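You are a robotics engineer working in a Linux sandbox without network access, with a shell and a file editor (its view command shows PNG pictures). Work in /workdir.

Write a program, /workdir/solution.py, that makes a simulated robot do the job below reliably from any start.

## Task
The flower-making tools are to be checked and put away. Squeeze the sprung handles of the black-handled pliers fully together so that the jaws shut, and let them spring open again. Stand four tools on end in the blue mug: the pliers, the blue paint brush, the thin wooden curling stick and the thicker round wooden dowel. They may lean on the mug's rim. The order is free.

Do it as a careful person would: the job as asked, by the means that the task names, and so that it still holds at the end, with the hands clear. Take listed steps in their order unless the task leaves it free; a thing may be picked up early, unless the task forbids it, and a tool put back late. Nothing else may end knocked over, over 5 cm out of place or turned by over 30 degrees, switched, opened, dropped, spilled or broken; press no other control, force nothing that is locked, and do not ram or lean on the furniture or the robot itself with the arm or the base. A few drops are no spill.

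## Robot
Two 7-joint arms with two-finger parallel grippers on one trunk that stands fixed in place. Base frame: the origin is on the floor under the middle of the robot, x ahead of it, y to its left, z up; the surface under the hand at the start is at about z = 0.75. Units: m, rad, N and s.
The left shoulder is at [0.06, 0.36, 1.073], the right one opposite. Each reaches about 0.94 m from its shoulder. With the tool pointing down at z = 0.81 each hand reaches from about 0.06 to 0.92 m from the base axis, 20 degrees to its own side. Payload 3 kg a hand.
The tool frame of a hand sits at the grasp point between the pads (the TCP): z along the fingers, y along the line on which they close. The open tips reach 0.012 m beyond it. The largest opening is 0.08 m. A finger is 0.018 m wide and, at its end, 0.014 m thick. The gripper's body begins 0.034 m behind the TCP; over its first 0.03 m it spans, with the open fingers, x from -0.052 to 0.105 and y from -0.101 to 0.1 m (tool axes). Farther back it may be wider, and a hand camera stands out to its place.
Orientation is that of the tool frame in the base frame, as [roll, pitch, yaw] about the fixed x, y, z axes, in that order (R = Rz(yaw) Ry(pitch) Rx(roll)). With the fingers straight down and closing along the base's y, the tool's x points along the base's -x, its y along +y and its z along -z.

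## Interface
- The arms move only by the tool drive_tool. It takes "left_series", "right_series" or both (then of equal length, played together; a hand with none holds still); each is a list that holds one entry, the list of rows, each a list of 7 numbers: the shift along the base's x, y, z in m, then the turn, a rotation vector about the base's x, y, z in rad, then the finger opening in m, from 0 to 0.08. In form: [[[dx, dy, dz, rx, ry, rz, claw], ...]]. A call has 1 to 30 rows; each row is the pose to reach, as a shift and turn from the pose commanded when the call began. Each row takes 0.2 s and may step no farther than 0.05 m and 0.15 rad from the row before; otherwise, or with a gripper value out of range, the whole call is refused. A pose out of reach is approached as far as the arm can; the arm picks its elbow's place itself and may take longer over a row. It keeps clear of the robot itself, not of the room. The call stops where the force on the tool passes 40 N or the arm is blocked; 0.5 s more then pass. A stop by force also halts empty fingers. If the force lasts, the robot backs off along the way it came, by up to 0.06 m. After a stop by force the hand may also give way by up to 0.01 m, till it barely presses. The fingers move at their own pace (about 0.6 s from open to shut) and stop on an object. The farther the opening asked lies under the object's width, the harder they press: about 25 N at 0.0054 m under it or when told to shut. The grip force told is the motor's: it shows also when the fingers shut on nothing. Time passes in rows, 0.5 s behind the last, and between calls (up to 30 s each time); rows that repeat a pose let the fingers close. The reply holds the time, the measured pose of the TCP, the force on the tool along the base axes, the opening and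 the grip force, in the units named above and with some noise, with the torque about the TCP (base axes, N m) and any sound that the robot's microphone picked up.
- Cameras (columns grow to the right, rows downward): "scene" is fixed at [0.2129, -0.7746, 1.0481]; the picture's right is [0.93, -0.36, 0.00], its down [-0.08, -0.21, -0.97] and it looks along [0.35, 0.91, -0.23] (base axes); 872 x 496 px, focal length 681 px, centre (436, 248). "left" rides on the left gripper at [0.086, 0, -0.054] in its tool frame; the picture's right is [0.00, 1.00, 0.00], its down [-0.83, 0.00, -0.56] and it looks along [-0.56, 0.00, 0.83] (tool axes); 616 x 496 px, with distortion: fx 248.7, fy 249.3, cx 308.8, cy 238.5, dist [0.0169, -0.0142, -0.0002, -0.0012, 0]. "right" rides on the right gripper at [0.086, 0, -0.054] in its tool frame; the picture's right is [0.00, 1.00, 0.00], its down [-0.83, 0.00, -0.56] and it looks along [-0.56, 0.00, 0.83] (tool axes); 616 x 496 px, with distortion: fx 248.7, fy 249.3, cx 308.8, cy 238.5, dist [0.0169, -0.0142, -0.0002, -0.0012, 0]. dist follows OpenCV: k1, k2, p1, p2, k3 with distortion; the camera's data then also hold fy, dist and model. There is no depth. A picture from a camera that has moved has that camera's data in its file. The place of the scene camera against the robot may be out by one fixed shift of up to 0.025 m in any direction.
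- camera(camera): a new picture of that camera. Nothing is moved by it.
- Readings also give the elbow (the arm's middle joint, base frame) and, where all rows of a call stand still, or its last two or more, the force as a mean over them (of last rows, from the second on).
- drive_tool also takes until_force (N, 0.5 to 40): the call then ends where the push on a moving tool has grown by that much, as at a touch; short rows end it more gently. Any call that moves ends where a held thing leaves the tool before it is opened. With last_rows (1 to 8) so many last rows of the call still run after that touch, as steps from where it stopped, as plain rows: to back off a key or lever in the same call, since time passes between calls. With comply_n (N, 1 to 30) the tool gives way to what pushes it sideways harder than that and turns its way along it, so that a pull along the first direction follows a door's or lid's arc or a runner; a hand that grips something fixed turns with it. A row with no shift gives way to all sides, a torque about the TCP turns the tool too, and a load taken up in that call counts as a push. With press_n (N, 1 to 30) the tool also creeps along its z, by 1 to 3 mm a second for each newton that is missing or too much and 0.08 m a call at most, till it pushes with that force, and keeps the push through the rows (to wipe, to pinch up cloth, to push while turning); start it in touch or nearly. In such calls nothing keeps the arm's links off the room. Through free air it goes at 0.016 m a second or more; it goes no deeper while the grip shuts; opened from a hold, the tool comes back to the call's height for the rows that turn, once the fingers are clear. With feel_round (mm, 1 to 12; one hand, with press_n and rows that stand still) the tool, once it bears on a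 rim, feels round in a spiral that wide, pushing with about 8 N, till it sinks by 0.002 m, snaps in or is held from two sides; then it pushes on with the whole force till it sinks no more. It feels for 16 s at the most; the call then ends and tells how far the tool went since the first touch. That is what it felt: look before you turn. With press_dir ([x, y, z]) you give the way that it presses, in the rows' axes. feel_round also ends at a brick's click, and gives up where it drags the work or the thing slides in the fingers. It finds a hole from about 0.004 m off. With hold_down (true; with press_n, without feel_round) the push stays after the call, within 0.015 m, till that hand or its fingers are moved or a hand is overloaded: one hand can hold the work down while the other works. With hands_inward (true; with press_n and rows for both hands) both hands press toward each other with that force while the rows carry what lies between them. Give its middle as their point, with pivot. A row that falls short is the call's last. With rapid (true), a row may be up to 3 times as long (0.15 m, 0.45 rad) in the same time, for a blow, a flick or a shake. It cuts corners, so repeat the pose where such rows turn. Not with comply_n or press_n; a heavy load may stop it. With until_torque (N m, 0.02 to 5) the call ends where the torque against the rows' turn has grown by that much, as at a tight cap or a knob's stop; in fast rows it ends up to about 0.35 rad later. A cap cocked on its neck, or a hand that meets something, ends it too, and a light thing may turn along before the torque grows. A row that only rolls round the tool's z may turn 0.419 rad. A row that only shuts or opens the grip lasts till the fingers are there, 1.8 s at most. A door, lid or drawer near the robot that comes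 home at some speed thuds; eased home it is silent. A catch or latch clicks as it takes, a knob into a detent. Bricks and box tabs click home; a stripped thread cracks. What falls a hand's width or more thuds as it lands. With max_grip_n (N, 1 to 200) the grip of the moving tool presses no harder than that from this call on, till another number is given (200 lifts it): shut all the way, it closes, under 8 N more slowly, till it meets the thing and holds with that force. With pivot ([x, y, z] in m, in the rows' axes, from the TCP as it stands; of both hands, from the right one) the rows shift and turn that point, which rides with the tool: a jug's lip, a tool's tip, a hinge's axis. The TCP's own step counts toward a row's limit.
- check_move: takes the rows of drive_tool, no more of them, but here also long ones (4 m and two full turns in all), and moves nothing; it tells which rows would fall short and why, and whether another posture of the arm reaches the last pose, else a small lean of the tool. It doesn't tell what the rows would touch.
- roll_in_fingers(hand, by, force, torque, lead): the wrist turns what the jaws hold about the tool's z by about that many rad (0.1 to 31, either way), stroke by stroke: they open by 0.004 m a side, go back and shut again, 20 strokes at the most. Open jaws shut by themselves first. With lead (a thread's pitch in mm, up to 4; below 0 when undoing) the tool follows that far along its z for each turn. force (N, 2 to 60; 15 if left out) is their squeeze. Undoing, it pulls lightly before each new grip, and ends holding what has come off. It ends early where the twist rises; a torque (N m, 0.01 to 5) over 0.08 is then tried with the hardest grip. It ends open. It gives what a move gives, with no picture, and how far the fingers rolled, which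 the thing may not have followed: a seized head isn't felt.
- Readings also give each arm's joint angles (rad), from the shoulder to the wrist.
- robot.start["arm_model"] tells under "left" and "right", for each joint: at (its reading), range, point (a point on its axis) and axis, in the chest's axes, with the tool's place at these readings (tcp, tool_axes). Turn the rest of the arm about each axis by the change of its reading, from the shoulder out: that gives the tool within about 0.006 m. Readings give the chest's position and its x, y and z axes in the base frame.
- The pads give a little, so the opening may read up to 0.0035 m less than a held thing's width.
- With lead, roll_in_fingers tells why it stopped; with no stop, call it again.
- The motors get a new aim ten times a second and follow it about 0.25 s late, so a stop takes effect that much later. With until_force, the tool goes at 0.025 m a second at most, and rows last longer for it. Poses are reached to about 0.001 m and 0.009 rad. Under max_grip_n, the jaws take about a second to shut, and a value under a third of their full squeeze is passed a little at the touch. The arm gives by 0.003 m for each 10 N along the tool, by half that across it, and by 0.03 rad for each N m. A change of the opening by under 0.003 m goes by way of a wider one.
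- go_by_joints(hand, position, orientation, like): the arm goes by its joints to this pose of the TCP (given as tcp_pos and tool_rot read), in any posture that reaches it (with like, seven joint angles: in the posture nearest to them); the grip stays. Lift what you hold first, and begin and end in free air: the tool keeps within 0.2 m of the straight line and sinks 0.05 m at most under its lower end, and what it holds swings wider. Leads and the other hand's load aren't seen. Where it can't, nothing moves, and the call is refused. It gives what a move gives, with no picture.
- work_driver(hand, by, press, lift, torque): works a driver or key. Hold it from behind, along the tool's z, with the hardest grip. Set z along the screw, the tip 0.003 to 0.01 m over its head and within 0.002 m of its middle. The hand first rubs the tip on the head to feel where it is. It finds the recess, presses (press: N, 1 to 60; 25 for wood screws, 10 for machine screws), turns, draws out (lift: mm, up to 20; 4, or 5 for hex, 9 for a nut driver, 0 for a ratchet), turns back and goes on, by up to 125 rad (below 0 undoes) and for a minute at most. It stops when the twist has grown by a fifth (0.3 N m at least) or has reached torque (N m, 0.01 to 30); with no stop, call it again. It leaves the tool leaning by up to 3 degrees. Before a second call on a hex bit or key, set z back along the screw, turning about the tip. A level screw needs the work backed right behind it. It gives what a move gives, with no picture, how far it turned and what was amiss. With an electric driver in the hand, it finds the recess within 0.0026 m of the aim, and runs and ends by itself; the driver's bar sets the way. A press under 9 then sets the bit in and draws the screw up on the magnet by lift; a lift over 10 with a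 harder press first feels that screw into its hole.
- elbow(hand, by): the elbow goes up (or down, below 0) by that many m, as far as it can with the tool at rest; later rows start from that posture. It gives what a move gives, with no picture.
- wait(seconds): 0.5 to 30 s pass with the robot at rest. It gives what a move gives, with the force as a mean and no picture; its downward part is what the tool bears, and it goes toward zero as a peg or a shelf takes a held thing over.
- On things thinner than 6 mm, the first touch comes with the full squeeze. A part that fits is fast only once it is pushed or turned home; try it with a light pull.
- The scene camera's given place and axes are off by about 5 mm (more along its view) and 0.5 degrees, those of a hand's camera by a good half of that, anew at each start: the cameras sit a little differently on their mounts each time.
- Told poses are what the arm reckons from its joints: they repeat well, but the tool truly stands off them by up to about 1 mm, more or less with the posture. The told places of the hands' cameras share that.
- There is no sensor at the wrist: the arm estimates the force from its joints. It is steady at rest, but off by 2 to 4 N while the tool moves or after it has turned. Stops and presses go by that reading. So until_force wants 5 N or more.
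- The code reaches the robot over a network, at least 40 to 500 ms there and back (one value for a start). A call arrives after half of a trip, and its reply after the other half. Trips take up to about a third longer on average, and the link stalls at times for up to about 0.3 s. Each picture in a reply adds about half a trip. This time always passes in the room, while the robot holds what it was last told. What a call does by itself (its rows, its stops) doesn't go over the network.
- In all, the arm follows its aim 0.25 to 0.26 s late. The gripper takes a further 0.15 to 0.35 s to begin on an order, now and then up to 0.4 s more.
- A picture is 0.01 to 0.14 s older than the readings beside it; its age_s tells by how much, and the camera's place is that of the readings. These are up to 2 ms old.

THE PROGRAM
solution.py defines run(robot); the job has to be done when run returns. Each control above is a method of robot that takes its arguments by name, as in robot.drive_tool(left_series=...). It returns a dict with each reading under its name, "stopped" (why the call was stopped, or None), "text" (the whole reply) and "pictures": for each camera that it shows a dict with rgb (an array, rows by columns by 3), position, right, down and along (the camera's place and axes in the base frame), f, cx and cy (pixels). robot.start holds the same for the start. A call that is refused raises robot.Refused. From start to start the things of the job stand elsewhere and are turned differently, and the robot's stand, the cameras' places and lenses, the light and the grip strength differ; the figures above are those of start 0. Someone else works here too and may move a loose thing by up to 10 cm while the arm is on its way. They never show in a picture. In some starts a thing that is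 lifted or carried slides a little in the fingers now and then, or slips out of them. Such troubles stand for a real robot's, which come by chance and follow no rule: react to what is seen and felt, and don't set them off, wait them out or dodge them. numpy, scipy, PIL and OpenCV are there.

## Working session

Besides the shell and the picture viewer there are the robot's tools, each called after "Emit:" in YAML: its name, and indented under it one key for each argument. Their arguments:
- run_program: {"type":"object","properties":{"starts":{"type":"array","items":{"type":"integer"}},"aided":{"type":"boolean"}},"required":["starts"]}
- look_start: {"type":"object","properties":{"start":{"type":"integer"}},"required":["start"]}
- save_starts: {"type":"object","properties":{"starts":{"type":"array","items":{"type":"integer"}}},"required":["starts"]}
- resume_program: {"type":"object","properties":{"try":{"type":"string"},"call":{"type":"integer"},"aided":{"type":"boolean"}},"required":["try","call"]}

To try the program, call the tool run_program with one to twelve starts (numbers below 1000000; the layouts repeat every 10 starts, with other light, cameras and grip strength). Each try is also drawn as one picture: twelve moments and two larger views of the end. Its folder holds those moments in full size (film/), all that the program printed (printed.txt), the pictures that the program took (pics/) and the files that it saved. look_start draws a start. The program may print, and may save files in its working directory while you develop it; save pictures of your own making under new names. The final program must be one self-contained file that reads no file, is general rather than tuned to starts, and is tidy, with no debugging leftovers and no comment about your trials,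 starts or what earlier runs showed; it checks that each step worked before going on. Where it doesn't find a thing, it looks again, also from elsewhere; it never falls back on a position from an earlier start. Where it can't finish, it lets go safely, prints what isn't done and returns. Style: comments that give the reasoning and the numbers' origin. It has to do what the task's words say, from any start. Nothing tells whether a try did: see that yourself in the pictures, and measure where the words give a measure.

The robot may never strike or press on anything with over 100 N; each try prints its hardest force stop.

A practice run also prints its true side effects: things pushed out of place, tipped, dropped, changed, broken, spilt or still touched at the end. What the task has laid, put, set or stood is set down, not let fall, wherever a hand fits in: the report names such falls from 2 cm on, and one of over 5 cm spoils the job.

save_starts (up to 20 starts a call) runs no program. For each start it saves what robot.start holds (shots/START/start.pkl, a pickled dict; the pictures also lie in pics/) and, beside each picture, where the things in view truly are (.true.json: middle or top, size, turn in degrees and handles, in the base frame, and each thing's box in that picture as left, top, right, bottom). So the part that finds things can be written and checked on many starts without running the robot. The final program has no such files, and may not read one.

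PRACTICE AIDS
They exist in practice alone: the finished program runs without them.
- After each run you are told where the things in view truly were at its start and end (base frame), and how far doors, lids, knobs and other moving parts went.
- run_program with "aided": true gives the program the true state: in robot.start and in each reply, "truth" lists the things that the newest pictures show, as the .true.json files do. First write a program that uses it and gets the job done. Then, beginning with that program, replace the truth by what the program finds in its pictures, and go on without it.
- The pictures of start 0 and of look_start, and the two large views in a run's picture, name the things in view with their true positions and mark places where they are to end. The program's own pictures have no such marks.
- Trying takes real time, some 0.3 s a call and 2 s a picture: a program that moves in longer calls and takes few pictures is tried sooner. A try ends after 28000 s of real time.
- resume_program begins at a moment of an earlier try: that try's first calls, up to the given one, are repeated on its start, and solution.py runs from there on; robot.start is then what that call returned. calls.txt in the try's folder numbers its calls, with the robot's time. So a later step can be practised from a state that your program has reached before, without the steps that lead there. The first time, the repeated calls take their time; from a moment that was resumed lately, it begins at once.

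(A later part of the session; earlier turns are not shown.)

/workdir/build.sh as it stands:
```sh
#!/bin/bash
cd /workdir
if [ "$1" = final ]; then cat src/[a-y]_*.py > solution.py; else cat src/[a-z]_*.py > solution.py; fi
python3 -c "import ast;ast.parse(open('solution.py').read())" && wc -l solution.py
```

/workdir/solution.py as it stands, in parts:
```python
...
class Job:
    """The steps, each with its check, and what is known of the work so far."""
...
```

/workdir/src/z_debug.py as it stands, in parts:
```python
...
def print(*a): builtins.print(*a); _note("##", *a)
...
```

Emit:
run_program:
  starts: [140,251,362,473,584,695,706,817,928,1039]

```text
start 140: the program ran to its end; ended at 556 s after 333 calls; force stops 0; side effects: none; picture: runs/020_start140/film.png
truly, at the start (base frame, m): pliers handle middle [0.611, 0.247, 0.754], turned to -0.0 degrees (shut 0.0, open 14.0); black-handled pliers middle [0.59, 0.263, 0.755], turned 76.0 degrees; spare mug top [0.634, -0.104, 0.757], turned -100.0 degrees; blue paint brush middle [0.458, 0.16, 0.754], turned -109.0 degrees; wooden curling stick middle [0.477, 0.458, 0.754], turned 111.0 degrees; long wooden dowel middle [0.587, -0.306, 0.755], turned -1.0 degrees; blue mug middle [0.631, -0.122, 0.797], turned -100.0 degrees; glue nozzle cap middle [0.825, -0.266, 0.862], turned -105.0 degrees; black wax crayon middle [0.749, -0.075, 0.757], turned 13.0 degrees; number 3 glue bottle middle [0.825, -0.266, 0.796], turned -105.0 degrees; pale pink crepe paper scrap middle [0.795, -0.155, 0.751], its own corners [[0.823, -0.148, 0.75], [0.788, -0.13, 0.75], [0.762, -0.163, 0.75], [0.807, -0.179, 0.75]], 100% lying open; lilac crepe paper swatch middle [0.804, -0.199, 0.75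], its own corners [[0.838, -0.181, 0.75], [0.776, -0.18, 0.75], [0.773, -0.214, 0.75], [0.829, -0.223, 0.75]], 100% lying open; purple pastel pan middle [0.83, -0.088, 0.756], turned -180.0 degrees; pale pink crepe paper scrap middle [0.781, 0.004, 0.752], its own corners [[0.801, 0.028, 0.752], [0.779, 0.048, 0.754], [0.755, -0.026, 0.75], [0.793, -0.032, 0.751]], 100% lying open; bright blue pastel stick middle [0.917, -0.191, 0.778], turned 179.0 degrees; light green pastel stick middle [0.918, -0.175, 0.778], turned 179.0 degrees
truly, at the end (base frame, m): pliers handle middle [0.641, -0.124, 0.828], turned to -0.0 degrees (shut 0.0, open 14.0); black-handled pliers middle [0.659, -0.108, 0.817], turned 136.0 degrees; spare mug top [0.646, -0.105, 0.757], turned -98.0 degrees; blue paint brush middle [0.648, -0.107, 0.822], turned -93.0 degrees; wooden curling stick middle [0.666, -0.101, 0.839], turned 95.0 degrees; long wooden dowel middle [0.639, -0.111, 0.839], turned -41.0 degrees; crimper crank middle [0.559, -0.765, 0.893], turned to 0.0 degrees (shut 0.0, open 360.0); blue bottle vase middle [0.73, -0.5, 0.823], turned -180.0 degrees; kraft card strip middle [0.69, -0.73, 0.75], turned -174.0 degrees; cream colour test card middle [0.75, 0.62, 0.75], turned -176.0 degrees
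truly, parts that move: pliers handle turns from 0 (shut) to 14 (open) degrees: -0 at the start, -0 to 14 on the way, -0 at the end; crimper crank turns from 0 (shut) to 360 (open) degrees: 0 at the start, 0 to 0 on the way, 0 at the end; crimper rear roller turns from 0 (shut) to 360 (open) degrees: 0 at the start, 0 to 0 on the way, 0 at the end
Putting away the pliers.
Trouble: it slipped out of the fingers.
Putting away the pliers.
Trouble: the hand met something above the table.
Putting away the pliers.
Putting away the paint brush.
Putting away the wooden stick or dowel.
Putting away the wooden stick or dowel.
The pliers shut and sprang open, and all four tools stand in the mug.

start 251: the program ran to its end; ended at 545 s after 332 calls; force stops 0; side effects: none; picture: runs/020_start251/film.png
truly, at the start (base frame, m): pliers handle middle [0.639, -0.131, 0.754], turned to -0.0 degrees (shut 0.0, open 14.0); black-handled pliers middle [0.619, -0.114, 0.755], turned 73.0 degrees; spare mug top [0.442, -0.127, 0.757], turned -36.0 degrees; blue paint brush middle [0.581, 0.213, 0.754], turned -17.0 degrees; wooden curling stick middle [0.441, 0.347, 0.754], turned 69.0 degrees; long wooden dowel middle [0.598, -0.527, 0.755], turned 27.0 degrees; blue mug middle [0.457, -0.138, 0.797], turned -36.0 degrees; masking tape middle [0.75, 0.18, 0.762], turned 180.0 degrees; plywood table sign middle [0.863, 0.068, 0.835], turned 83.0 degrees; pale pink crepe paper scrap middle [0.815, 0.088, 0.753], its own corners [[0.838, 0.096, 0.75], [0.807, 0.121, 0.753], [0.793, 0.079, 0.762], [0.822, 0.056, 0.75]], 100% lying open; glue nozzle cap middle [0.93, 0.222, 0.862], turned 172.0 degrees; pale pink crepe paper scrap middle [0.781, 0.004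, 0.752], its own corners [[0.801, 0.027, 0.752], [0.779, 0.048, 0.754], [0.755, -0.026, 0.75], [0.793, -0.033, 0.751]], 100% lying open; black crepe paper piece middle [0.845, 0.156, 0.751], its own corners [[0.872, 0.168, 0.755], [0.832, 0.179, 0.751], [0.819, 0.147, 0.755], [0.856, 0.132, 0.751]], 100% lying open; grey backing card middle [0.74, 0.35, 0.75], turned 174.0 degrees; black wax crayon middle [0.749, -0.076, 0.757], turned 13.0 degrees; glue nozzle cap middle [0.825, -0.267, 0.862], turned -105.0 degrees
truly, at the end (base frame, m): pliers handle middle [0.435, -0.111, 0.826], turned to -0.0 degrees (shut 0.0, open 14.0); black-handled pliers middle [0.455, -0.125, 0.816], turned -121.0 degrees; spare mug top [0.442, -0.127, 0.757], turned -36.0 degrees; blue paint brush middle [0.447, -0.142, 0.819], turned -27.0 degrees; wooden curling stick middle [0.449, -0.123, 0.836], turned -78.0 degrees; long wooden dowel middle [0.457, -0.117, 0.841], turned -83.0 degrees; crimper crank middle [0.559, -0.765, 0.893], turned to 0.0 degrees (shut 0.0, open 360.0); blue bottle vase middle [0.73, -0.5, 0.823], turned 180.0 degrees; kraft card strip middle [0.69, -0.73, 0.75], turned -174.0 degrees; cream colour test card middle [0.75, 0.62, 0.75], turned -176.0 degrees
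truly, parts that move: pliers handle turns from 0 (shut) to 14 (open) degrees: -0 at the start, -0 to 14 on the way, -0 at the end; crimper crank turns from 0 (shut) to 360 (open) degrees: 0 at the start, 0 to 0 on the way, 0 at the end; crimper rear roller turns from 0 (shut) to 360 (open) degrees: 0 at the start, 0 to 0 on the way, 0 at the end
Putting away the pliers.
Putting away the paint brush.
Putting away the wooden stick or dowel.
Trouble: it did not get down to the mug's floor.
Putting away the wooden stick or dowel.
Putting away the wooden stick or dowel.
The pliers shut and sprang open, and all four tools stand in the mug.

start 362: the program ran to its end; ended at 309 s after 192 calls; force stops 0; side effects: none; picture: runs/020_start362/film.png
truly, at the start (base frame, m): pliers handle middle [0.517, 0.126, 0.754], turned to -0.0 degrees (shut 0.0, open 14.0); black-handled pliers middle [0.491, 0.129, 0.755], turned 106.0 degrees; spare mug top [0.688, -0.205, 0.757], turned -90.0 degrees; blue paint brush middle [0.521, 0.349, 0.754], turned -174.0 degrees; wooden curling stick middle [0.608, 0.14, 0.754], turned -51.0 degrees; long wooden dowel middle [0.52, -0.435, 0.755], turned 149.0 degrees; blue mug middle [0.688, -0.223, 0.797], turned -90.0 degrees; masking tape middle [0.75, 0.18, 0.762], turned -180.0 degrees; glue nozzle cap middle [0.825, -0.266, 0.862], turned -105.0 degrees; black wax crayon middle [0.749, -0.075, 0.757], turned 13.0 degrees; grey backing card middle [0.74, 0.35, 0.75], turned 174.0 degrees; pale pink crepe paper scrap middle [0.795, -0.155, 0.751], its own corners [[0.823, -0.148, 0.75], [0.788, -0.13, 0.75], [0.762, -0.163, 0.75], [0.807, -0.179, 0.75]], 100% lying open; number 3 glue bottle middle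 [0.825, -0.266, 0.796], turned -105.0 degrees; lilac crepe paper swatch middle [0.804, -0.199, 0.75], its own corners [[0.838, -0.181, 0.75], [0.776, -0.18, 0.75], [0.773, -0.214, 0.75], [0.829, -0.223, 0.75]], 100% lying open; glue nozzle cap middle [0.93, 0.222, 0.862], turned 172.0 degrees; plywood table sign middle [0.863, 0.068, 0.835], turned 83.0 degrees
truly, at the end (base frame, m): pliers handle middle [0.704, -0.219, 0.828], turned to -0.0 degrees (shut 0.0, open 14.0); black-handled pliers middle [0.68, -0.216, 0.817], turned 76.0 degrees; spare mug top [0.688, -0.205, 0.757], turned -90.0 degrees; blue paint brush middle [0.707, -0.208, 0.826], turned -88.0 degrees; wooden curling stick middle [0.715, -0.202, 0.832], turned 133.0 degrees; long wooden dowel middle [0.691, -0.211, 0.838], turned 132.0 degrees; crimper crank middle [0.559, -0.765, 0.893], turned to 0.0 degrees (shut 0.0, open 360.0); crimper rear roller middle [0.573, -0.795, 0.885], turned to 0.0 degrees (shut 0.0, open 360.0); blue bottle vase middle [0.73, -0.5, 0.823], turned -180.0 degrees; kraft card strip middle [0.69, -0.73, 0.75], turned -174.0 degrees; cream colour test card middle [0.75, 0.62, 0.75], turned -176.0 degrees
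truly, parts that move: pliers handle turns from 0 (shut) to 14 (open) degrees: -0 at the start, -0 to 14 on the way, -0 at the end; crimper crank turns from 0 (shut) to 360 (open) degrees: 0 at the start, 0 to 0 on the way, 0 at the end; crimper rear roller turns from 0 (shut) to 360 (open) degrees: 0 at the start, 0 to 0 on the way, 0 at the end
Putting away the pliers.
Putting away the paint brush.
Putting away the wooden stick or dowel.
Putting away the wooden stick or dowel.
The pliers shut and sprang open, and all four tools stand in the mug.

start 473: the program ran to its end; ended at 303 s after 188 calls; force stops 0; side effects: none; picture: runs/020_start473/film.png
truly, at the start (base frame, m): pliers handle middle [0.412, -0.09, 0.754], turned to -0.0 degrees (shut 0.0, open 14.0); black-handled pliers middle [0.388, -0.079, 0.755], turned 88.0 degrees; spare mug top [0.63, -0.344, 0.757], turned -47.0 degrees; blue paint brush middle [0.419, 0.132, 0.754], turned 51.0 degrees; wooden curling stick middle [0.467, 0.305, 0.754], turned -7.0 degrees; long wooden dowel middle [0.494, -0.417, 0.755], turned 43.0 degrees; blue mug middle [0.642, -0.357, 0.797], turned -47.0 degrees; glue nozzle cap middle [0.775, -0.316, 0.862], turned -105.0 degrees; masking tape middle [0.7, 0.13, 0.762], turned -180.0 degrees; number 3 glue bottle middle [0.775, -0.316, 0.796], turned -105.0 degrees; black wax crayon middle [0.699, -0.125, 0.757], turned 13.0 degrees; blue bottle vase middle [0.68, -0.55, 0.823], turned -180.0 degrees; lilac crepe paper swatch middle [0.754, -0.249, 0.75], its own corners [[0.788, -0.231, 0.75], [0.726, -0.23, 0.75], [0.723, -0.264, 0.75], [0.779, -0.273, 0.75]], 100% lying open; pale pink crepe paper scrap middle [0.745, -0.205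, 0.751], its own corners [[0.773, -0.198, 0.75], [0.738, -0.18, 0.75], [0.712, -0.213, 0.75], [0.757, -0.229, 0.75]], 100% lying open; pale pink crepe paper scrap middle [0.731, -0.046, 0.752], its own corners [[0.751, -0.022, 0.752], [0.729, -0.002, 0.754], [0.705, -0.076, 0.75], [0.743, -0.082, 0.751]], 100% lying open; plywood table sign middle [0.813, 0.018, 0.835], turned 83.0 degrees
truly, at the end (base frame, m): pliers handle middle [0.647, -0.341, 0.825], turned to -0.0 degrees (shut 0.0, open 14.0); black-handled pliers middle [0.626, -0.355, 0.815], turned 132.0 degrees; spare mug top [0.63, -0.344, 0.757], turned -46.0 degrees; blue paint brush middle [0.622, -0.328, 0.819], turned 65.0 degrees; wooden curling stick middle [0.64, -0.342, 0.835], turned -93.0 degrees; long wooden dowel middle [0.611, -0.365, 0.838], turned 105.0 degrees; crimper crank middle [0.509, -0.815, 0.893], turned to 0.0 degrees (shut 0.0, open 360.0); crimper rear roller middle [0.523, -0.845, 0.885], turned to 0.0 degrees (shut 0.0, open 360.0); blue bottle vase middle [0.68, -0.55, 0.823], turned -180.0 degrees; rubber stamp middle [0.68, 0.73, 0.787], turned -180.0 degrees; cream colour test card middle [0.7, 0.57, 0.75], turned -176.0 degrees; kraft card strip middle [0.64, -0.78, 0.75], turned -174.0 degrees; blue mug middle [0.642, -0.357, 0.797], turned -46.0 degrees; white card flower centre middle [0.74, 0.66, 0.75], turned -180.0 degrees
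truly, parts that move: pliers handle turns from 0 (shut) to 14 (open) degrees: -0 at the start, -0 to 14 on the way, -0 at the end; crimper crank turns from 0 (shut) to 360 (open) degrees: 0 at the start, 0 to 0 on the way, 0 at the end; crimper rear roller turns from 0 (shut) to 360 (open) degrees: 0 at the start, 0 to 0 on the way, 0 at the end
Putting away the pliers.
Putting away the paint brush.
Putting away the wooden stick or dowel.
Putting away the wooden stick or dowel.
The pliers shut and sprang open, and all four tools stand in the mug.

start 584: the program ran to its end; ended at 276 s after 180 calls; force stops 0; side effects: none; picture: runs/020_start584/film.png
truly, at the start (base frame, m): pliers handle middle [0.549, 0.025, 0.754], turned to -0.0 degrees (shut 0.0, open 14.0); black-handled pliers middle [0.564, 0.003, 0.755], turned -122.0 degrees; spare mug top [0.566, -0.128, 0.757], turned 4.0 degrees; blue paint brush middle [0.625, 0.276, 0.754], turned -128.0 degrees; wooden curling stick middle [0.626, 0.493, 0.754], turned 8.0 degrees; long wooden dowel middle [0.595, -0.36, 0.755], turned -144.0 degrees; glue nozzle cap middle [0.825, -0.267, 0.862], turned -105.0 degrees; blue mug middle [0.584, -0.127, 0.797], turned 4.0 degrees; number 3 glue bottle middle [0.825, -0.267, 0.796], turned -105.0 degrees; grey backing card middle [0.74, 0.35, 0.75], turned 174.0 degrees; black wax crayon middle [0.749, -0.076, 0.757], turned 13.0 degrees; pale pink crepe paper scrap middle [0.795, -0.155, 0.751], its own corners [[0.823, -0.148, 0.75], [0.788, -0.131, 0.75], [0.762, -0.164, 0.75], [0.807, -0.179, 0.75]], 100% lying open; lilac crepe paper swatch middle [0.804, -0.2, 0.75], its own corners [[0.837, -0.181, 0.75], [0.776, -0.181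, 0.75], [0.773, -0.214, 0.75], [0.829, -0.223, 0.75]], 100% lying open; masking tape middle [0.75, 0.18, 0.762], turned 180.0 degrees; purple pastel pan middle [0.83, -0.088, 0.756], turned 180.0 degrees; pale pink crepe paper scrap middle [0.781, 0.004, 0.752], its own corners [[0.801, 0.027, 0.752], [0.779, 0.048, 0.754], [0.755, -0.026, 0.75], [0.793, -0.033, 0.751]], 100% lying open
truly, at the end (base frame, m): pliers handle middle [0.579, -0.144, 0.828], turned to -0.0 degrees (shut 0.0, open 14.0); black-handled pliers middle [0.556, -0.138, 0.817], turned 69.0 degrees; spare mug top [0.566, -0.128, 0.757], turned 4.0 degrees; blue paint brush middle [0.591, -0.132, 0.823], turned -75.0 degrees; wooden curling stick middle [0.577, -0.15, 0.838], turned 7.0 degrees; long wooden dowel middle [0.586, -0.125, 0.83], turned 166.0 degrees; crimper crank middle [0.559, -0.765, 0.893], turned to 0.0 degrees (shut 0.0, open 360.0); blue bottle vase middle [0.73, -0.5, 0.823], turned 180.0 degrees; kraft card strip middle [0.69, -0.73, 0.75], turned -174.0 degrees; cream colour test card middle [0.75, 0.62, 0.75], turned -176.0 degrees
truly, parts that move: pliers handle turns from 0 (shut) to 14 (open) degrees: -0 at the start, -0 to 14 on the way, -0 at the end; crimper crank turns from 0 (shut) to 360 (open) degrees: 0 at the start, 0 to 0 on the way, 0 at the end; crimper rear roller turns from 0 (shut) to 360 (open) degrees: 0 at the start, 0 to 0 on the way, 0 at the end
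Putting away the pliers.
Putting away the paint brush.
Putting away the wooden stick or dowel.
Putting away the wooden stick or dowel.
The pliers shut and sprang open, and all four tools stand in the mug.

start 695: the program ran to its end; ended at 374 s after 228 calls; force stops 0; side effects: none; picture: runs/020_start695/film.png
truly, at the start (base frame, m): pliers handle middle [0.531, 0.041, 0.754], turned to -0.0 degrees (shut 0.0, open 14.0); black-handled pliers middle [0.558, 0.042, 0.755], turned -65.0 degrees; spare mug top [0.454, -0.218, 0.757], turned 104.0 degrees; blue paint brush middle [0.609, 0.203, 0.754], turned -64.0 degrees; wooden curling stick middle [0.584, 0.507, 0.754], turned 115.0 degrees; long wooden dowel middle [0.77, -0.354, 0.755], turned 161.0 degrees; blue mug middle [0.45, -0.201, 0.797], turned 104.0 degrees; masking tape middle [0.75, 0.23, 0.762], turned 180.0 degrees; glue nozzle cap middle [0.825, -0.217, 0.862], turned -105.0 degrees; grey backing card middle [0.74, 0.4, 0.75], turned 174.0 degrees; number 3 glue bottle middle [0.825, -0.217, 0.796], turned -105.0 degrees; black wax crayon middle [0.749, -0.026, 0.757], turned 13.0 degrees; pale pink crepe paper scrap middle [0.815, 0.138, 0.753], its own corners [[0.838, 0.146, 0.75], [0.807, 0.171, 0.753], [0.794, 0.129, 0.762], [0.822, 0.106, 0.75]], 100% lying open; black crepe paper piece middle [0.845, 0.206, 0.751], its own corners [[0.872, 0.218, 0.755], [0.832, 0.229, 0.751], [0.819, 0.197, 0.755], [0.856, 0.182, 0.751]], 100% lying open; pale pink crepe paper scrap middle [0.795, -0.105, 0.751], its own corners [[0.823, -0.098, 0.75], [0.788, -0.081, 0.75], [0.762, -0.114, 0.75], [0.807, -0.129, 0.75]], 100% lying open; lilac crepe paper swatch middle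 [0.804, -0.15, 0.75], its own corners [[0.837, -0.131, 0.75], [0.776, -0.131, 0.75], [0.773, -0.164, 0.75], [0.829, -0.173, 0.75]], 100% lying open
truly, at the end (base frame, m): pliers handle middle [0.474, -0.223, 0.829], turned to -0.0 degrees (shut 0.0, open 14.0); black-handled pliers middle [0.453, -0.234, 0.817], turned 112.0 degrees; spare mug top [0.454, -0.218, 0.757], turned 104.0 degrees; blue paint brush middle [0.436, -0.24, 0.828], turned -74.0 degrees; wooden curling stick middle [0.459, -0.229, 0.831], turned 94.0 degrees; long wooden dowel middle [0.445, -0.234, 0.838], turned -56.0 degrees; crimper crank middle [0.559, -0.715, 0.893], turned to 0.0 degrees (shut 0.0, open 360.0); kraft card strip middle [0.69, -0.68, 0.75], turned -174.0 degrees; blue bottle vase middle [0.73, -0.45, 0.823], turned 180.0 degrees
truly, parts that move: pliers handle turns from 0 (shut) to 14 (open) degrees: -0 at the start, -0 to 14 on the way, -0 at the end; crimper crank turns from 0 (shut) to 360 (open) degrees: 0 at the start, 0 to 0 on the way, 0 at the end; crimper rear roller turns from 0 (shut) to 360 (open) degrees: 0 at the start, 0 to 0 on the way, 0 at the end
Putting away the pliers.
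Putting away the paint brush.
Putting away the wooden stick or dowel.
Putting away the wooden stick or dowel.
The pliers shut and sprang open, and all four tools stand in the mug.

start 706: the program ran to its end; ended at 477 s after 291 calls; force stops 0; side effects: none; picture: runs/020_start706/film.png
truly, at the start (base frame, m): pliers handle middle [0.597, 0.229, 0.754], turned to -0.0 degrees (shut 0.0, open 14.0); black-handled pliers middle [0.602, 0.203, 0.755], turned -145.0 degrees; spare mug top [0.617, 0.076, 0.757], turned -94.0 degrees; blue paint brush middle [0.487, -0.019, 0.754], turned 42.0 degrees; wooden curling stick middle [0.415, 0.269, 0.754], turned -95.0 degrees; long wooden dowel middle [0.641, -0.359, 0.755], turned 105.0 degrees; glue nozzle cap middle [0.825, -0.216, 0.862], turned -105.0 degrees; black wax crayon middle [0.749, -0.025, 0.757], turned 13.0 degrees; blue mug middle [0.616, 0.058, 0.797], turned -94.0 degrees; number 3 glue bottle middle [0.825, -0.216, 0.796], turned -105.0 degrees; pale pink crepe paper scrap middle [0.795, -0.105, 0.751], its own corners [[0.823, -0.098, 0.75], [0.788, -0.08, 0.75], [0.762, -0.113, 0.75], [0.807, -0.129, 0.75]], 100% lying open; lilac crepe paper swatch middle [0.804, -0.149, 0.75], its own corners [[0.838, -0.131, 0.75], [0.776, -0.13, 0.75], [0.773, -0.164, 0.75], [0.829, -0.173, 0.75]], 100% lying open; purple pastel pan middle [0.83, -0.038, 0.756], turned -180.0 degrees; pale pink crepe paper scrap middle [0.781, 0.054, 0.752], its own corners [[0.801, 0.078, 0.752], [0.779, 0.098, 0.754], [0.755, 0.024, 0.75], [0.793, 0.018, 0.751]], 100% lying open; grey backing card middle [0.74, 0.4, 0.75], turned 174.0 degrees; bright blue pastel stick middle [0.917, -0.141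, 0.778], turned 179.0 degrees
truly, at the end (base frame, m): pliers handle middle [0.602, 0.089, 0.828], turned to -0.0 degrees (shut 0.0, open 14.0); black-handled pliers middle [0.605, 0.065, 0.818], turned 4.0 degrees; spare mug top [0.617, 0.076, 0.757], turned -94.0 degrees; blue paint brush middle [0.623, 0.091, 0.819], turned 115.0 degrees; wooden curling stick middle [0.601, 0.08, 0.838], turned 46.0 degrees; long wooden dowel middle [0.611, 0.094, 0.829], turned 111.0 degrees; crimper crank middle [0.559, -0.715, 0.893], turned to 0.0 degrees (shut 0.0, open 360.0); kraft card strip middle [0.69, -0.68, 0.75], turned -174.0 degrees; blue bottle vase middle [0.73, -0.45, 0.823], turned -180.0 degrees
truly, parts that move: pliers handle turns from 0 (shut) to 14 (open) degrees: -0 at the start, -0 to 14 on the way, -0 at the end; crimper crank turns from 0 (shut) to 360 (open) degrees: 0 at the start, 0 to 0 on the way, 0 at the end; crimper rear roller turns from 0 (shut) to 360 (open) degrees: 0 at the start, 0 to 0 on the way, 0 at the end; die press lever turns from 0 (shut) to 52 (open) degrees: -0 at the start, -0 to -0 on the way, -0 at the end
Putting away the pliers.
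Trouble: it slipped out of the fingers.
Putting away the paint brush.
Putting away the wooden stick or dowel.
Putting away the wooden stick or dowel.
The pliers shut and sprang open, and all four tools stand in the mug.

start 817: the program ran to its end; ended at 317 s after 182 calls; force stops 0; side effects: none; picture: runs/020_start817/film.png
truly, at the start (base frame, m): pliers handle middle [0.539, 0.157, 0.754], turned to -0.0 degrees (shut 0.0, open 14.0); black-handled pliers middle [0.532, 0.131, 0.755], turned -171.0 degrees; spare mug top [0.425, -0.212, 0.757], turned -54.0 degrees; blue paint brush middle [0.568, 0.256, 0.754], turned 113.0 degrees; wooden curling stick middle [0.518, 0.407, 0.754], turned 128.0 degrees; long wooden dowel middle [0.487, -0.117, 0.755], turned 176.0 degrees; blue mug middle [0.436, -0.226, 0.797], turned -54.0 degrees; masking tape middle [0.7, 0.23, 0.762], turned -180.0 degrees; grey backing card middle [0.69, 0.4, 0.75], turned 174.0 degrees; pale pink crepe paper scrap middle [0.765, 0.138, 0.753], its own corners [[0.788, 0.146, 0.75], [0.757, 0.171, 0.753], [0.743, 0.129, 0.762], [0.772, 0.106, 0.75]], 100% lying open; black crepe paper piece middle [0.795, 0.207, 0.751], its own corners [[0.822, 0.218, 0.755], [0.782, 0.229, 0.751], [0.769, 0.198, 0.755], [0.806, 0.182, 0.751]], 100% lying open; plywood table sign middle [0.813, 0.118, 0.835], turned 83.0 degrees; black wax crayon middle [0.699, -0.025, 0.757], turned 13.0 degrees; pale pink crepe paper scrap middle [0.731, 0.054, 0.752], its own corners [[0.751, 0.078, 0.752], [0.729, 0.098, 0.754], [0.705, 0.024, 0.75], [0.743, 0.018, 0.751]], 100% lying open; glue nozzle cap middle [0.88, 0.272, 0.862], turned 172.0 degrees
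truly, at the end (base frame, m): pliers handle middle [0.44, -0.224, 0.827], turned to 0.0 degrees (shut 0.0, open 14.0); black-handled pliers middle [0.416, -0.218, 0.816], turned 74.0 degrees; spare mug top [0.425, -0.212, 0.757], turned -54.0 degrees; blue paint brush middle [0.439, -0.211, 0.818], turned -36.0 degrees; wooden curling stick middle [0.395, -0.22, 0.839], turned 75.0 degrees; long wooden dowel middle [0.454, -0.211, 0.837], turned 127.0 degrees; crimper crank middle [0.509, -0.715, 0.893], turned to 0.0 degrees (shut 0.0, open 360.0); kraft card strip middle [0.64, -0.68, 0.75], turned -174.0 degrees; blue bottle vase middle [0.68, -0.45, 0.823], turned -180.0 degrees; cream colour test card middle [0.7, 0.67, 0.75], turned -176.0 degrees
truly, parts that move: pliers handle turns from 0 (shut) to 14 (open) degrees: -0 at the start, -0 to 14 on the way, 0 at the end; crimper crank turns from 0 (shut) to 360 (open) degrees: 0 at the start, 0 to 0 on the way, 0 at the end; crimper rear roller turns from 0 (shut) to 360 (open) degrees: 0 at the start, 0 to 0 on the way, 0 at the end
Putting away the pliers.
Putting away the paint brush.
Putting away the wooden stick or dowel.
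Putting away the wooden stick or dowel.
The pliers shut and sprang open, and all four tools stand in the mug.

start 928: the program ran to its end; ended at 418 s after 279 calls; force stops 0; side effects: none; picture: runs/020_start928/film.png
truly, at the start (base frame, m): pliers handle middle [0.566, -0.186, 0.754], turned to -0.0 degrees (shut 0.0, open 14.0); black-handled pliers middle [0.539, -0.185, 0.755], turned 113.0 degrees; spare mug top [0.696, -0.036, 0.757], turned 27.0 degrees; blue paint brush middle [0.639, 0.131, 0.754], turned -95.0 degrees; wooden curling stick middle [0.539, 0.242, 0.754], turned 131.0 degrees; long wooden dowel middle [0.706, -0.303, 0.755], turned -163.0 degrees; grey backing card middle [0.79, 0.3, 0.75], turned 174.0 degrees; masking tape middle [0.8, 0.13, 0.762], turned 180.0 degrees; blue mug middle [0.712, -0.028, 0.797], turned 27.0 degrees; glue nozzle cap middle [0.875, -0.317, 0.862], turned -105.0 degrees; black crepe paper piece middle [0.895, 0.106, 0.751], its own corners [[0.922, 0.118, 0.755], [0.882, 0.129, 0.751], [0.869, 0.097, 0.755], [0.906, 0.082, 0.751]], 100% lying open; glue nozzle cap middle [0.98, 0.172, 0.862], turned 172.0 degrees; blue bottle vase middle [0.78, -0.55, 0.823], turned 180.0 degrees; pale pink crepe paper scrap middle [0.865, 0.038, 0.753], its own corners [[0.888, 0.046, 0.75], [0.857, 0.071, 0.753], [0.843, 0.029, 0.762], [0.872, 0.006, 0.75]], 100% lying open; number 3 glue bottle middle [0.875, -0.317, 0.796], turned -105.0 degrees; plywood table sign middle [0.913, 0.018, 0.835], turned 83.0 degrees
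truly, at the end (base frame, m): pliers handle middle [0.715, -0.03, 0.828], turned to -0.0 degrees (shut 0.0, open 14.0); black-handled pliers middle [0.692, -0.025, 0.816], turned -95.0 degrees; spare mug top [0.696, -0.036, 0.757], turned 27.0 degrees; blue paint brush middle [0.701, -0.048, 0.817], turned -41.0 degrees; wooden curling stick middle [0.709, -0.028, 0.837], turned 111.0 degrees; long wooden dowel middle [0.673, -0.023, 0.835], turned 100.0 degrees; crimper crank middle [0.609, -0.815, 0.893], turned to 0.0 degrees (shut 0.0, open 360.0); crimper rear roller middle [0.623, -0.845, 0.885], turned to 0.0 degrees (shut 0.0, open 360.0); blue bottle vase middle [0.78, -0.55, 0.823], turned 180.0 degrees
truly, parts that move: pliers handle turns from 0 (shut) to 14 (open) degrees: -0 at the start, -0 to 14 on the way, -0 at the end; crimper crank turns from 0 (shut) to 360 (open) degrees: 0 at the start, 0 to 0 on the way, 0 at the end; crimper rear roller turns from 0 (shut) to 360 (open) degrees: 0 at the start, 0 to 0 on the way, 0 at the end
Putting away the pliers.
Trouble: it slipped out of the fingers.
Putting away the pliers.
Putting away the paint brush.
Putting away the wooden stick or dowel.
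Putting away the wooden stick or dowel.
The pliers shut and sprang open, and all four tools stand in the mug.

start 1039: the program ran to its end; ended at 363 s after 220 calls; force stops 0; side effects: none; picture: runs/020_start1039/film.png
truly, at the start (base frame, m): pliers handle middle [0.52, -0.126, 0.754], turned to -0.0 degrees (shut 0.0, open 14.0); black-handled pliers middle [0.523, -0.152, 0.755], turned -149.0 degrees; spare mug top [0.676, 0.002, 0.757], turned 107.0 degrees; blue paint brush middle [0.477, 0.17, 0.754], turned -115.0 degrees; wooden curling stick middle [0.647, 0.495, 0.754], turned -22.0 degrees; long wooden dowel middle [0.864, -0.4, 0.755], turned 101.0 degrees; glue nozzle cap middle [0.875, -0.266, 0.862], turned -105.0 degrees; masking tape middle [0.8, 0.18, 0.762], turned -180.0 degrees; number 3 glue bottle middle [0.875, -0.266, 0.796], turned -105.0 degrees; blue mug middle [0.671, 0.019, 0.797], turned 107.0 degrees; grey backing card middle [0.79, 0.35, 0.75], turned 174.0 degrees; blue bottle vase middle [0.78, -0.5, 0.823], turned -180.0 degrees; lilac crepe paper swatch middle [0.854, -0.199, 0.75], its own corners [[0.888, -0.181, 0.75], [0.826, -0.18, 0.75], [0.823, -0.214, 0.75], [0.879, -0.223, 0.75]], 100% lying open; black wax crayon middle [0.799, -0.075, 0.757], turned 13.0 degrees; pale pink crepe paper scrap middle [0.845, -0.155, 0.751], its own corners [[0.873, -0.148, 0.75], [0.838, -0.13, 0.75], [0.812, -0.163, 0.75], [0.857, -0.179, 0.75]], 100% lying open; pale pink crepe paper scrap middle [0.865, 0.088, 0.753], its own corners [[0.888, 0.096, 0.75], [0.857, 0.121, 0.753], [0.843, 0.079, 0.762], [0.872, 0.056, 0.75]], 100% lying open
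truly, at the end (base frame, m): pliers handle middle [0.692, -0.012, 0.829], turned to -0.0 degrees (shut 0.0, open 14.0); black-handled pliers middle [0.669, -0.011, 0.817], turned 76.0 degrees; spare mug top [0.676, 0.002, 0.757], turned 107.0 degrees; blue paint brush middle [0.698, -0.002, 0.828], turned -74.0 degrees; wooden curling stick middle [0.652, -0.005, 0.83], turned -118.0 degrees; long wooden dowel middle [0.685, 0.019, 0.83], turned -134.0 degrees; crimper crank middle [0.609, -0.765, 0.893], turned to 0.0 degrees (shut 0.0, open 360.0); blue bottle vase middle [0.78, -0.5, 0.823], turned -180.0 degrees
truly, parts that move: pliers handle turns from 0 (shut) to 14 (open) degrees: -0 at the start, -0 to 14 on the way, -0 at the end; crimper crank turns from 0 (shut) to 360 (open) degrees: 0 at the start, 0 to 0 on the way, 0 at the end; crimper rear roller turns from 0 (shut) to 360 (open) degrees: 0 at the start, 0 to 0 on the way, 0 at the end
Putting away the pliers.
Putting away the paint brush.
Putting away the wooden stick or dowel.
Putting away the wooden stick or dowel.
The pliers shut and sprang open, and all four tools stand in the mug.
```

```bash
cd /workdir && for s in 140 706 928; do echo == $s; sed -n '48,66p' runs/020_start$s/calls.txt | tr '\n' ';' | cut -c1-700; echo; done; ls runs/020_start140/pics | tr '\n' ' ' | sed 's/[0-9]*_[a-z]*.json//g; s/  */ /g' | cut -c1-1500; echo; for r in 012_start18 012_start21 012_start22 012_start23 013_start18 014_start18 018_start1; do grep -B3 "the held thing left" runs/$r/trace.txt | grep -v "INJ" | cut -c1-190 | head -4 | sed "s/^/$r /"; done
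```

```text
== 140
48 79.3 s drive_tool;49 80.3 s drive_tool;50 82.6 s drive_tool;51 83.0 s check_move;52 86.0 s drive_tool;53 86.3 s camera;54 88.2 s check_move;55 90.4 s drive_tool;56 91.8 s drive_tool;57 94.1 s drive_tool;58 97.1 s go_by_joints;59 98.8 s drive_tool;60 99.0 s camera;61 100.6 s drive_tool;62 100.9 s camera;63 102.4 s drive_tool;64 102.7 s camera;65 104.3 s drive_tool;66 104.6 s camera;

== 706
48 72.4 s drive_tool;49 73.3 s drive_tool;50 75.1 s drive_tool;51 75.5 s check_move;52 81.1 s drive_tool;53 81.3 s camera;54 82.9 s check_move;55 85.8 s drive_tool;56 86.1 s camera;57 88.2 s drive_tool;58 91.4 s drive_tool;59 91.7 s camera;60 96.6 s drive_tool;61 97.7 s drive_tool;62 99.6 s drive_tool;63 102.4 s go_by_joints;64 104.0 s drive_tool;65 104.2 s camera;66 105.7 s drive_tool;

== 928
48 59.6 s drive_tool;49 60.4 s drive_tool;50 62.1 s drive_tool;51 62.2 s check_move;52 68.2 s drive_tool;53 69.7 s drive_tool;54 71.1 s drive_tool;55 73.6 s go_by_joints;56 75.0 s drive_tool;57 75.0 s camera;58 76.2 s drive_tool;59 76.3 s camera;60 77.5 s drive_tool;61 77.6 s camera;62 78.8 s drive_tool;63 78.8 s camera;64 80.1 s drive_tool;65 80.2 s camera;66 81.4 s drive_tool;

 000_left.png 000_right.png 000_scene.png 005_left.png 007_left.png 009_left.png 012_left.png 014_left.png 016_left.png 019_left.png 023_right.png 025_right.png 027_right.png 030_right.png 032_right.png 034_right.png 037_right.png 044_left.png 046_left.png 056_left.png 066_left.png 075_left.png 078_left.png 080_left.png 082_left.png 085_left.png 087_left.png 089_left.png 093_right.png 095_right.png 097_right.png 100_right.png 102_right.png 104_right.png 106_right.png 112_right.png 114_right.png 136_left.png 138_left.png 140_left.png 142_left.png 144_left.png 147_left.png 149_left.png 152_right.png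 154_right.png 157_right.png 159_right.png 161_right.png 163_right.png 165_right.png 170_right.png 173_right.png 193_right.png 196_right.png 198_right.png 207_right.png 211_right.png 214_right.png 221_right.png 227_left.png 229_left.png 237_left.png 241_left.png 244_left.png 251_left.png 281_right.png 283_right.png 291_right.png 295_right.png 301_right.png 304_right.png 308_right.png 314_right.png 320_left.png 322_left.png 330_left.png 333_left.png 337_left.png 343_left.png 347_left.png 350_left.png 352_left.png 354_left.png 356_left.png 358_left.png 360_left.png 363_right.png 365_right.png 367_right.png 369_right.png 371_right.png 373_right.png 375_right.png 

018_start1    > measure (241.8608856201172, array([-0.0432, 40.    , -2.4064,  0.0007]))
018_start1    > find_mug [ 0.4416 -0.1228  4.7124]
018_start1 118 can_go<reachable<approach_mug<stand_in_mug right every row is in reach
018_start1 119 go<lower_into_mug<g<stand_in_mug right t=193.8 [0.4603, -0.1114, 0.974] [ 77. -40.  -0.] F [0.5, 1.2, 2.1] gap 0.0 26.5 q [ 0.5 -0.2 -0.   2.6  1.3  0.5 -1.9] stopped in row 10 (right hagrep: runs/013_start18/trace.txt: No such file or directory
grep: runs/014_start18/trace.txt: No such file or directory
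```

View /workdir/runs/020_start140/film.png

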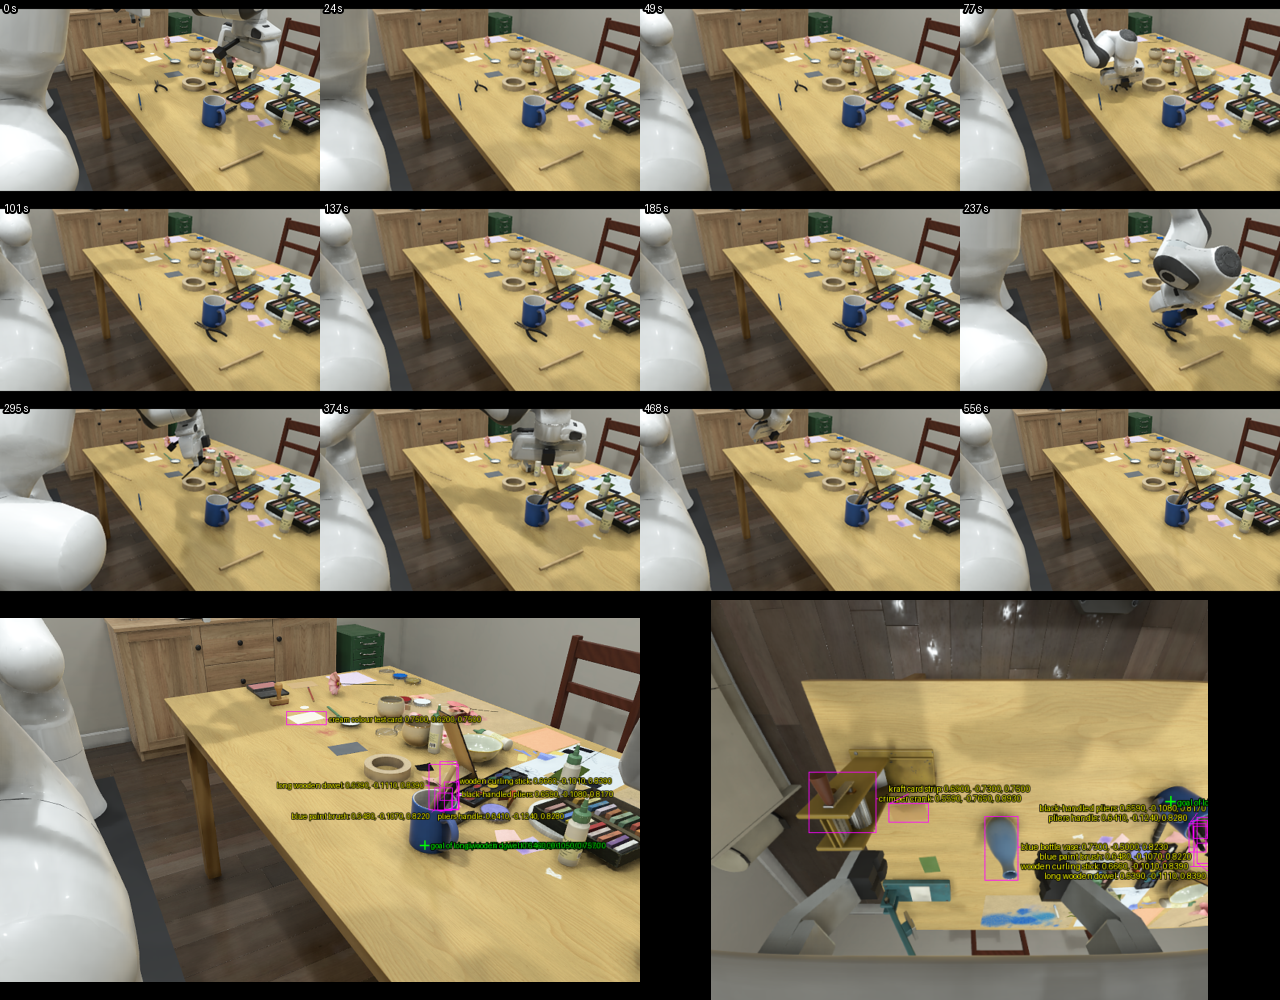

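```bash
cd /workdir && cp solution.py final_020.py && rm -rf src_020 && cp -r src src_020 && cat > inj_soft.py <<'EOF'

def _inject(arm, k, n):
    if arm.opening == 0: k["max_grip_n"] = 12
_put = Job.put_away
def _p(job, tool, place):
    try: _put(job, tool, place)
    except Trouble as t: print("Trouble:", t)
    raise SystemError("stop")
Job.put_away = _p
traceback.format_exc = (lambda f: lambda: "" if "SystemError" in f() else f())(traceback.format_exc)
EOF
./build.sh && cat inj_soft.py >> solution.py
```

```text
1387 solution.py
```

Emit:
run_program:
  starts: [140,706,928]
  aided: true

```text
start 140: the program ran to its end; ended at 117 s after 67 calls; force stops 0; side effects: none; picture: runs/021_start140/film.png
truly, at the start (base frame, m): pliers handle middle [0.611, 0.247, 0.754], turned to -0.0 degrees (shut 0.0, open 14.0); black-handled pliers middle [0.59, 0.263, 0.755], turned 76.0 degrees; spare mug top [0.634, -0.104, 0.757], turned -100.0 degrees; blue paint brush middle [0.458, 0.16, 0.754], turned -109.0 degrees; wooden curling stick middle [0.477, 0.458, 0.754], turned 111.0 degrees; long wooden dowel middle [0.587, -0.306, 0.755], turned -1.0 degrees; blue mug middle [0.631, -0.122, 0.797], turned -100.0 degrees; glue nozzle cap middle [0.825, -0.266, 0.862], turned -105.0 degrees; black wax crayon middle [0.749, -0.075, 0.757], turned 13.0 degrees; number 3 glue bottle middle [0.825, -0.266, 0.796], turned -105.0 degrees; pale pink crepe paper scrap middle [0.795, -0.155, 0.751], its own corners [[0.823, -0.148, 0.75], [0.788, -0.13, 0.75], [0.762, -0.163, 0.75], [0.807, -0.179, 0.75]], 100% lying open; lilac crepe paper swatch middle [0.804, -0.199, 0.75], its own corners [[0.838, -0.181, 0.75], [0.776, -0.18, 0.75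], [0.773, -0.214, 0.75], [0.829, -0.223, 0.75]], 100% lying open; purple pastel pan middle [0.83, -0.088, 0.756], turned -180.0 degrees; pale pink crepe paper scrap middle [0.781, 0.004, 0.752], its own corners [[0.801, 0.028, 0.752], [0.779, 0.048, 0.754], [0.755, -0.026, 0.75], [0.793, -0.032, 0.751]], 100% lying open; bright blue pastel stick middle [0.917, -0.191, 0.778], turned 179.0 degrees; light green pastel stick middle [0.918, -0.175, 0.778], turned 179.0 degrees
truly, at the end (base frame, m): pliers handle middle [0.646, -0.121, 0.829], turned to -0.0 degrees (shut 0.0, open 14.0); black-handled pliers middle [0.624, -0.115, 0.817], turned 66.0 degrees; spare mug top [0.634, -0.104, 0.757], turned -100.0 degrees; blue paint brush middle [0.458, 0.16, 0.754], turned -109.0 degrees; wooden curling stick middle [0.477, 0.458, 0.754], turned 111.0 degrees; long wooden dowel middle [0.587, -0.306, 0.755], turned -1.0 degrees; crimper crank middle [0.559, -0.765, 0.893], turned to 0.0 degrees (shut 0.0, open 360.0); blue bottle vase middle [0.73, -0.5, 0.823], turned -180.0 degrees; kraft card strip middle [0.69, -0.73, 0.75], turned -174.0 degrees; cream colour test card middle [0.75, 0.62, 0.75], turned -176.0 degrees
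truly, parts that move: pliers handle turns from 0 (shut) to 14 (open) degrees: -0 at the start, -0 to 14 on the way, -0 at the end; crimper crank turns from 0 (shut) to 360 (open) degrees: 0 at the start, 0 to 0 on the way, 0 at the end; crimper rear roller turns from 0 (shut) to 360 (open) degrees: 0 at the start, 0 to 0 on the way, 0 at the end
Putting away the pliers.

start 706: the program ran to its end; ended at 112 s after 67 calls; force stops 0; side effects: none; picture: runs/021_start706/film.png
truly, at the start (base frame, m): pliers handle middle [0.597, 0.229, 0.754], turned to -0.0 degrees (shut 0.0, open 14.0); black-handled pliers middle [0.602, 0.203, 0.755], turned -145.0 degrees; spare mug top [0.617, 0.076, 0.757], turned -94.0 degrees; blue paint brush middle [0.487, -0.019, 0.754], turned 42.0 degrees; wooden curling stick middle [0.415, 0.269, 0.754], turned -95.0 degrees; long wooden dowel middle [0.641, -0.359, 0.755], turned 105.0 degrees; glue nozzle cap middle [0.825, -0.216, 0.862], turned -105.0 degrees; black wax crayon middle [0.749, -0.025, 0.757], turned 13.0 degrees; blue mug middle [0.616, 0.058, 0.797], turned -94.0 degrees; number 3 glue bottle middle [0.825, -0.216, 0.796], turned -105.0 degrees; pale pink crepe paper scrap middle [0.795, -0.105, 0.751], its own corners [[0.823, -0.098, 0.75], [0.788, -0.08, 0.75], [0.762, -0.113, 0.75], [0.807, -0.129, 0.75]], 100% lying open; lilac crepe paper swatch middle [0.804, -0.149, 0.75], its own corners [[0.838, -0.131, 0.75], [0.776, -0.13, 0.75], [0.773, -0.164, 0.75], [0.829, -0.173, 0.75]], 100% lying open; purple pastel pan middle [0.83, -0.038, 0.756], turned -180.0 degrees; pale pink crepe paper scrap middle [0.781, 0.054, 0.752], its own corners [[0.801, 0.078, 0.752], [0.779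, 0.098, 0.754], [0.755, 0.024, 0.75], [0.793, 0.018, 0.751]], 100% lying open; grey backing card middle [0.74, 0.4, 0.75], turned 174.0 degrees; bright blue pastel stick middle [0.917, -0.141, 0.778], turned 179.0 degrees
truly, at the end (base frame, m): pliers handle middle [0.634, 0.063, 0.829], turned to -0.0 degrees (shut 0.0, open 14.0); black-handled pliers middle [0.61, 0.064, 0.817], turned 77.0 degrees; spare mug top [0.617, 0.076, 0.757], turned -93.0 degrees; blue paint brush middle [0.487, -0.019, 0.754], turned 42.0 degrees; wooden curling stick middle [0.415, 0.269, 0.754], turned -95.0 degrees; long wooden dowel middle [0.641, -0.359, 0.755], turned 105.0 degrees; crimper crank middle [0.559, -0.715, 0.893], turned to 0.0 degrees (shut 0.0, open 360.0); kraft card strip middle [0.69, -0.68, 0.75], turned -174.0 degrees; blue bottle vase middle [0.73, -0.45, 0.823], turned -180.0 degrees
truly, parts that move: pliers handle turns from 0 (shut) to 14 (open) degrees: -0 at the start, -0 to 14 on the way, -0 at the end; crimper crank turns from 0 (shut) to 360 (open) degrees: 0 at the start, 0 to 0 on the way, 0 at the end; crimper rear roller turns from 0 (shut) to 360 (open) degrees: 0 at the start, 0 to 0 on the way, 0 at the end
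Putting away the pliers.

start 928: the program ran to its end; ended at 101 s after 69 calls; force stops 0; side effects: none; picture: runs/021_start928/film.png
truly, at the start (base frame, m): pliers handle middle [0.566, -0.186, 0.754], turned to -0.0 degrees (shut 0.0, open 14.0); black-handled pliers middle [0.539, -0.185, 0.755], turned 113.0 degrees; spare mug top [0.696, -0.036, 0.757], turned 27.0 degrees; blue paint brush middle [0.639, 0.131, 0.754], turned -95.0 degrees; wooden curling stick middle [0.539, 0.242, 0.754], turned 131.0 degrees; long wooden dowel middle [0.706, -0.303, 0.755], turned -163.0 degrees; grey backing card middle [0.79, 0.3, 0.75], turned 174.0 degrees; masking tape middle [0.8, 0.13, 0.762], turned 180.0 degrees; blue mug middle [0.712, -0.028, 0.797], turned 27.0 degrees; glue nozzle cap middle [0.875, -0.317, 0.862], turned -105.0 degrees; black crepe paper piece middle [0.895, 0.106, 0.751], its own corners [[0.922, 0.118, 0.755], [0.882, 0.129, 0.751], [0.869, 0.097, 0.755], [0.906, 0.082, 0.751]], 100% lying open; glue nozzle cap middle [0.98, 0.172, 0.862], turned 172.0 degrees; blue bottle vase middle [0.78, -0.55, 0.823], turned 180.0 degrees; pale pink crepe paper scrap middle [0.865, 0.038, 0.753], its own corners [[0.888, 0.046, 0.75], [0.857, 0.071, 0.753], [0.843, 0.029, 0.762], [0.872, 0.006, 0.75]], 100% lying open; number 3 glue bottle middle [0.875, -0.317, 0.796], turned -105.0 degrees; plywood table sign middle [0.913, 0.018, 0.835], turned 83.0 degrees
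truly, at the end (base frame, m): pliers handle middle [0.687, -0.018, 0.829], turned to -0.0 degrees (shut 0.0, open 14.0); black-handled pliers middle [0.708, -0.028, 0.817], turned -122.0 degrees; spare mug top [0.696, -0.036, 0.757], turned 27.0 degrees; blue paint brush middle [0.639, 0.131, 0.754], turned -95.0 degrees; wooden curling stick middle [0.539, 0.242, 0.754], turned 131.0 degrees; long wooden dowel middle [0.706, -0.303, 0.755], turned -163.0 degrees; crimper crank middle [0.609, -0.815, 0.893], turned to 0.0 degrees (shut 0.0, open 360.0); blue bottle vase middle [0.78, -0.55, 0.823], turned 180.0 degrees
truly, parts that move: pliers handle turns from 0 (shut) to 14 (open) degrees: -0 at the start, -0 to 14 on the way, -0 at the end; crimper crank turns from 0 (shut) to 360 (open) degrees: 0 at the start, 0 to 0 on the way, 0 at the end; crimper rear roller turns from 0 (shut) to 360 (open) degrees: 0 at the start, 0 to 0 on the way, 0 at the end
Putting away the pliers.
```

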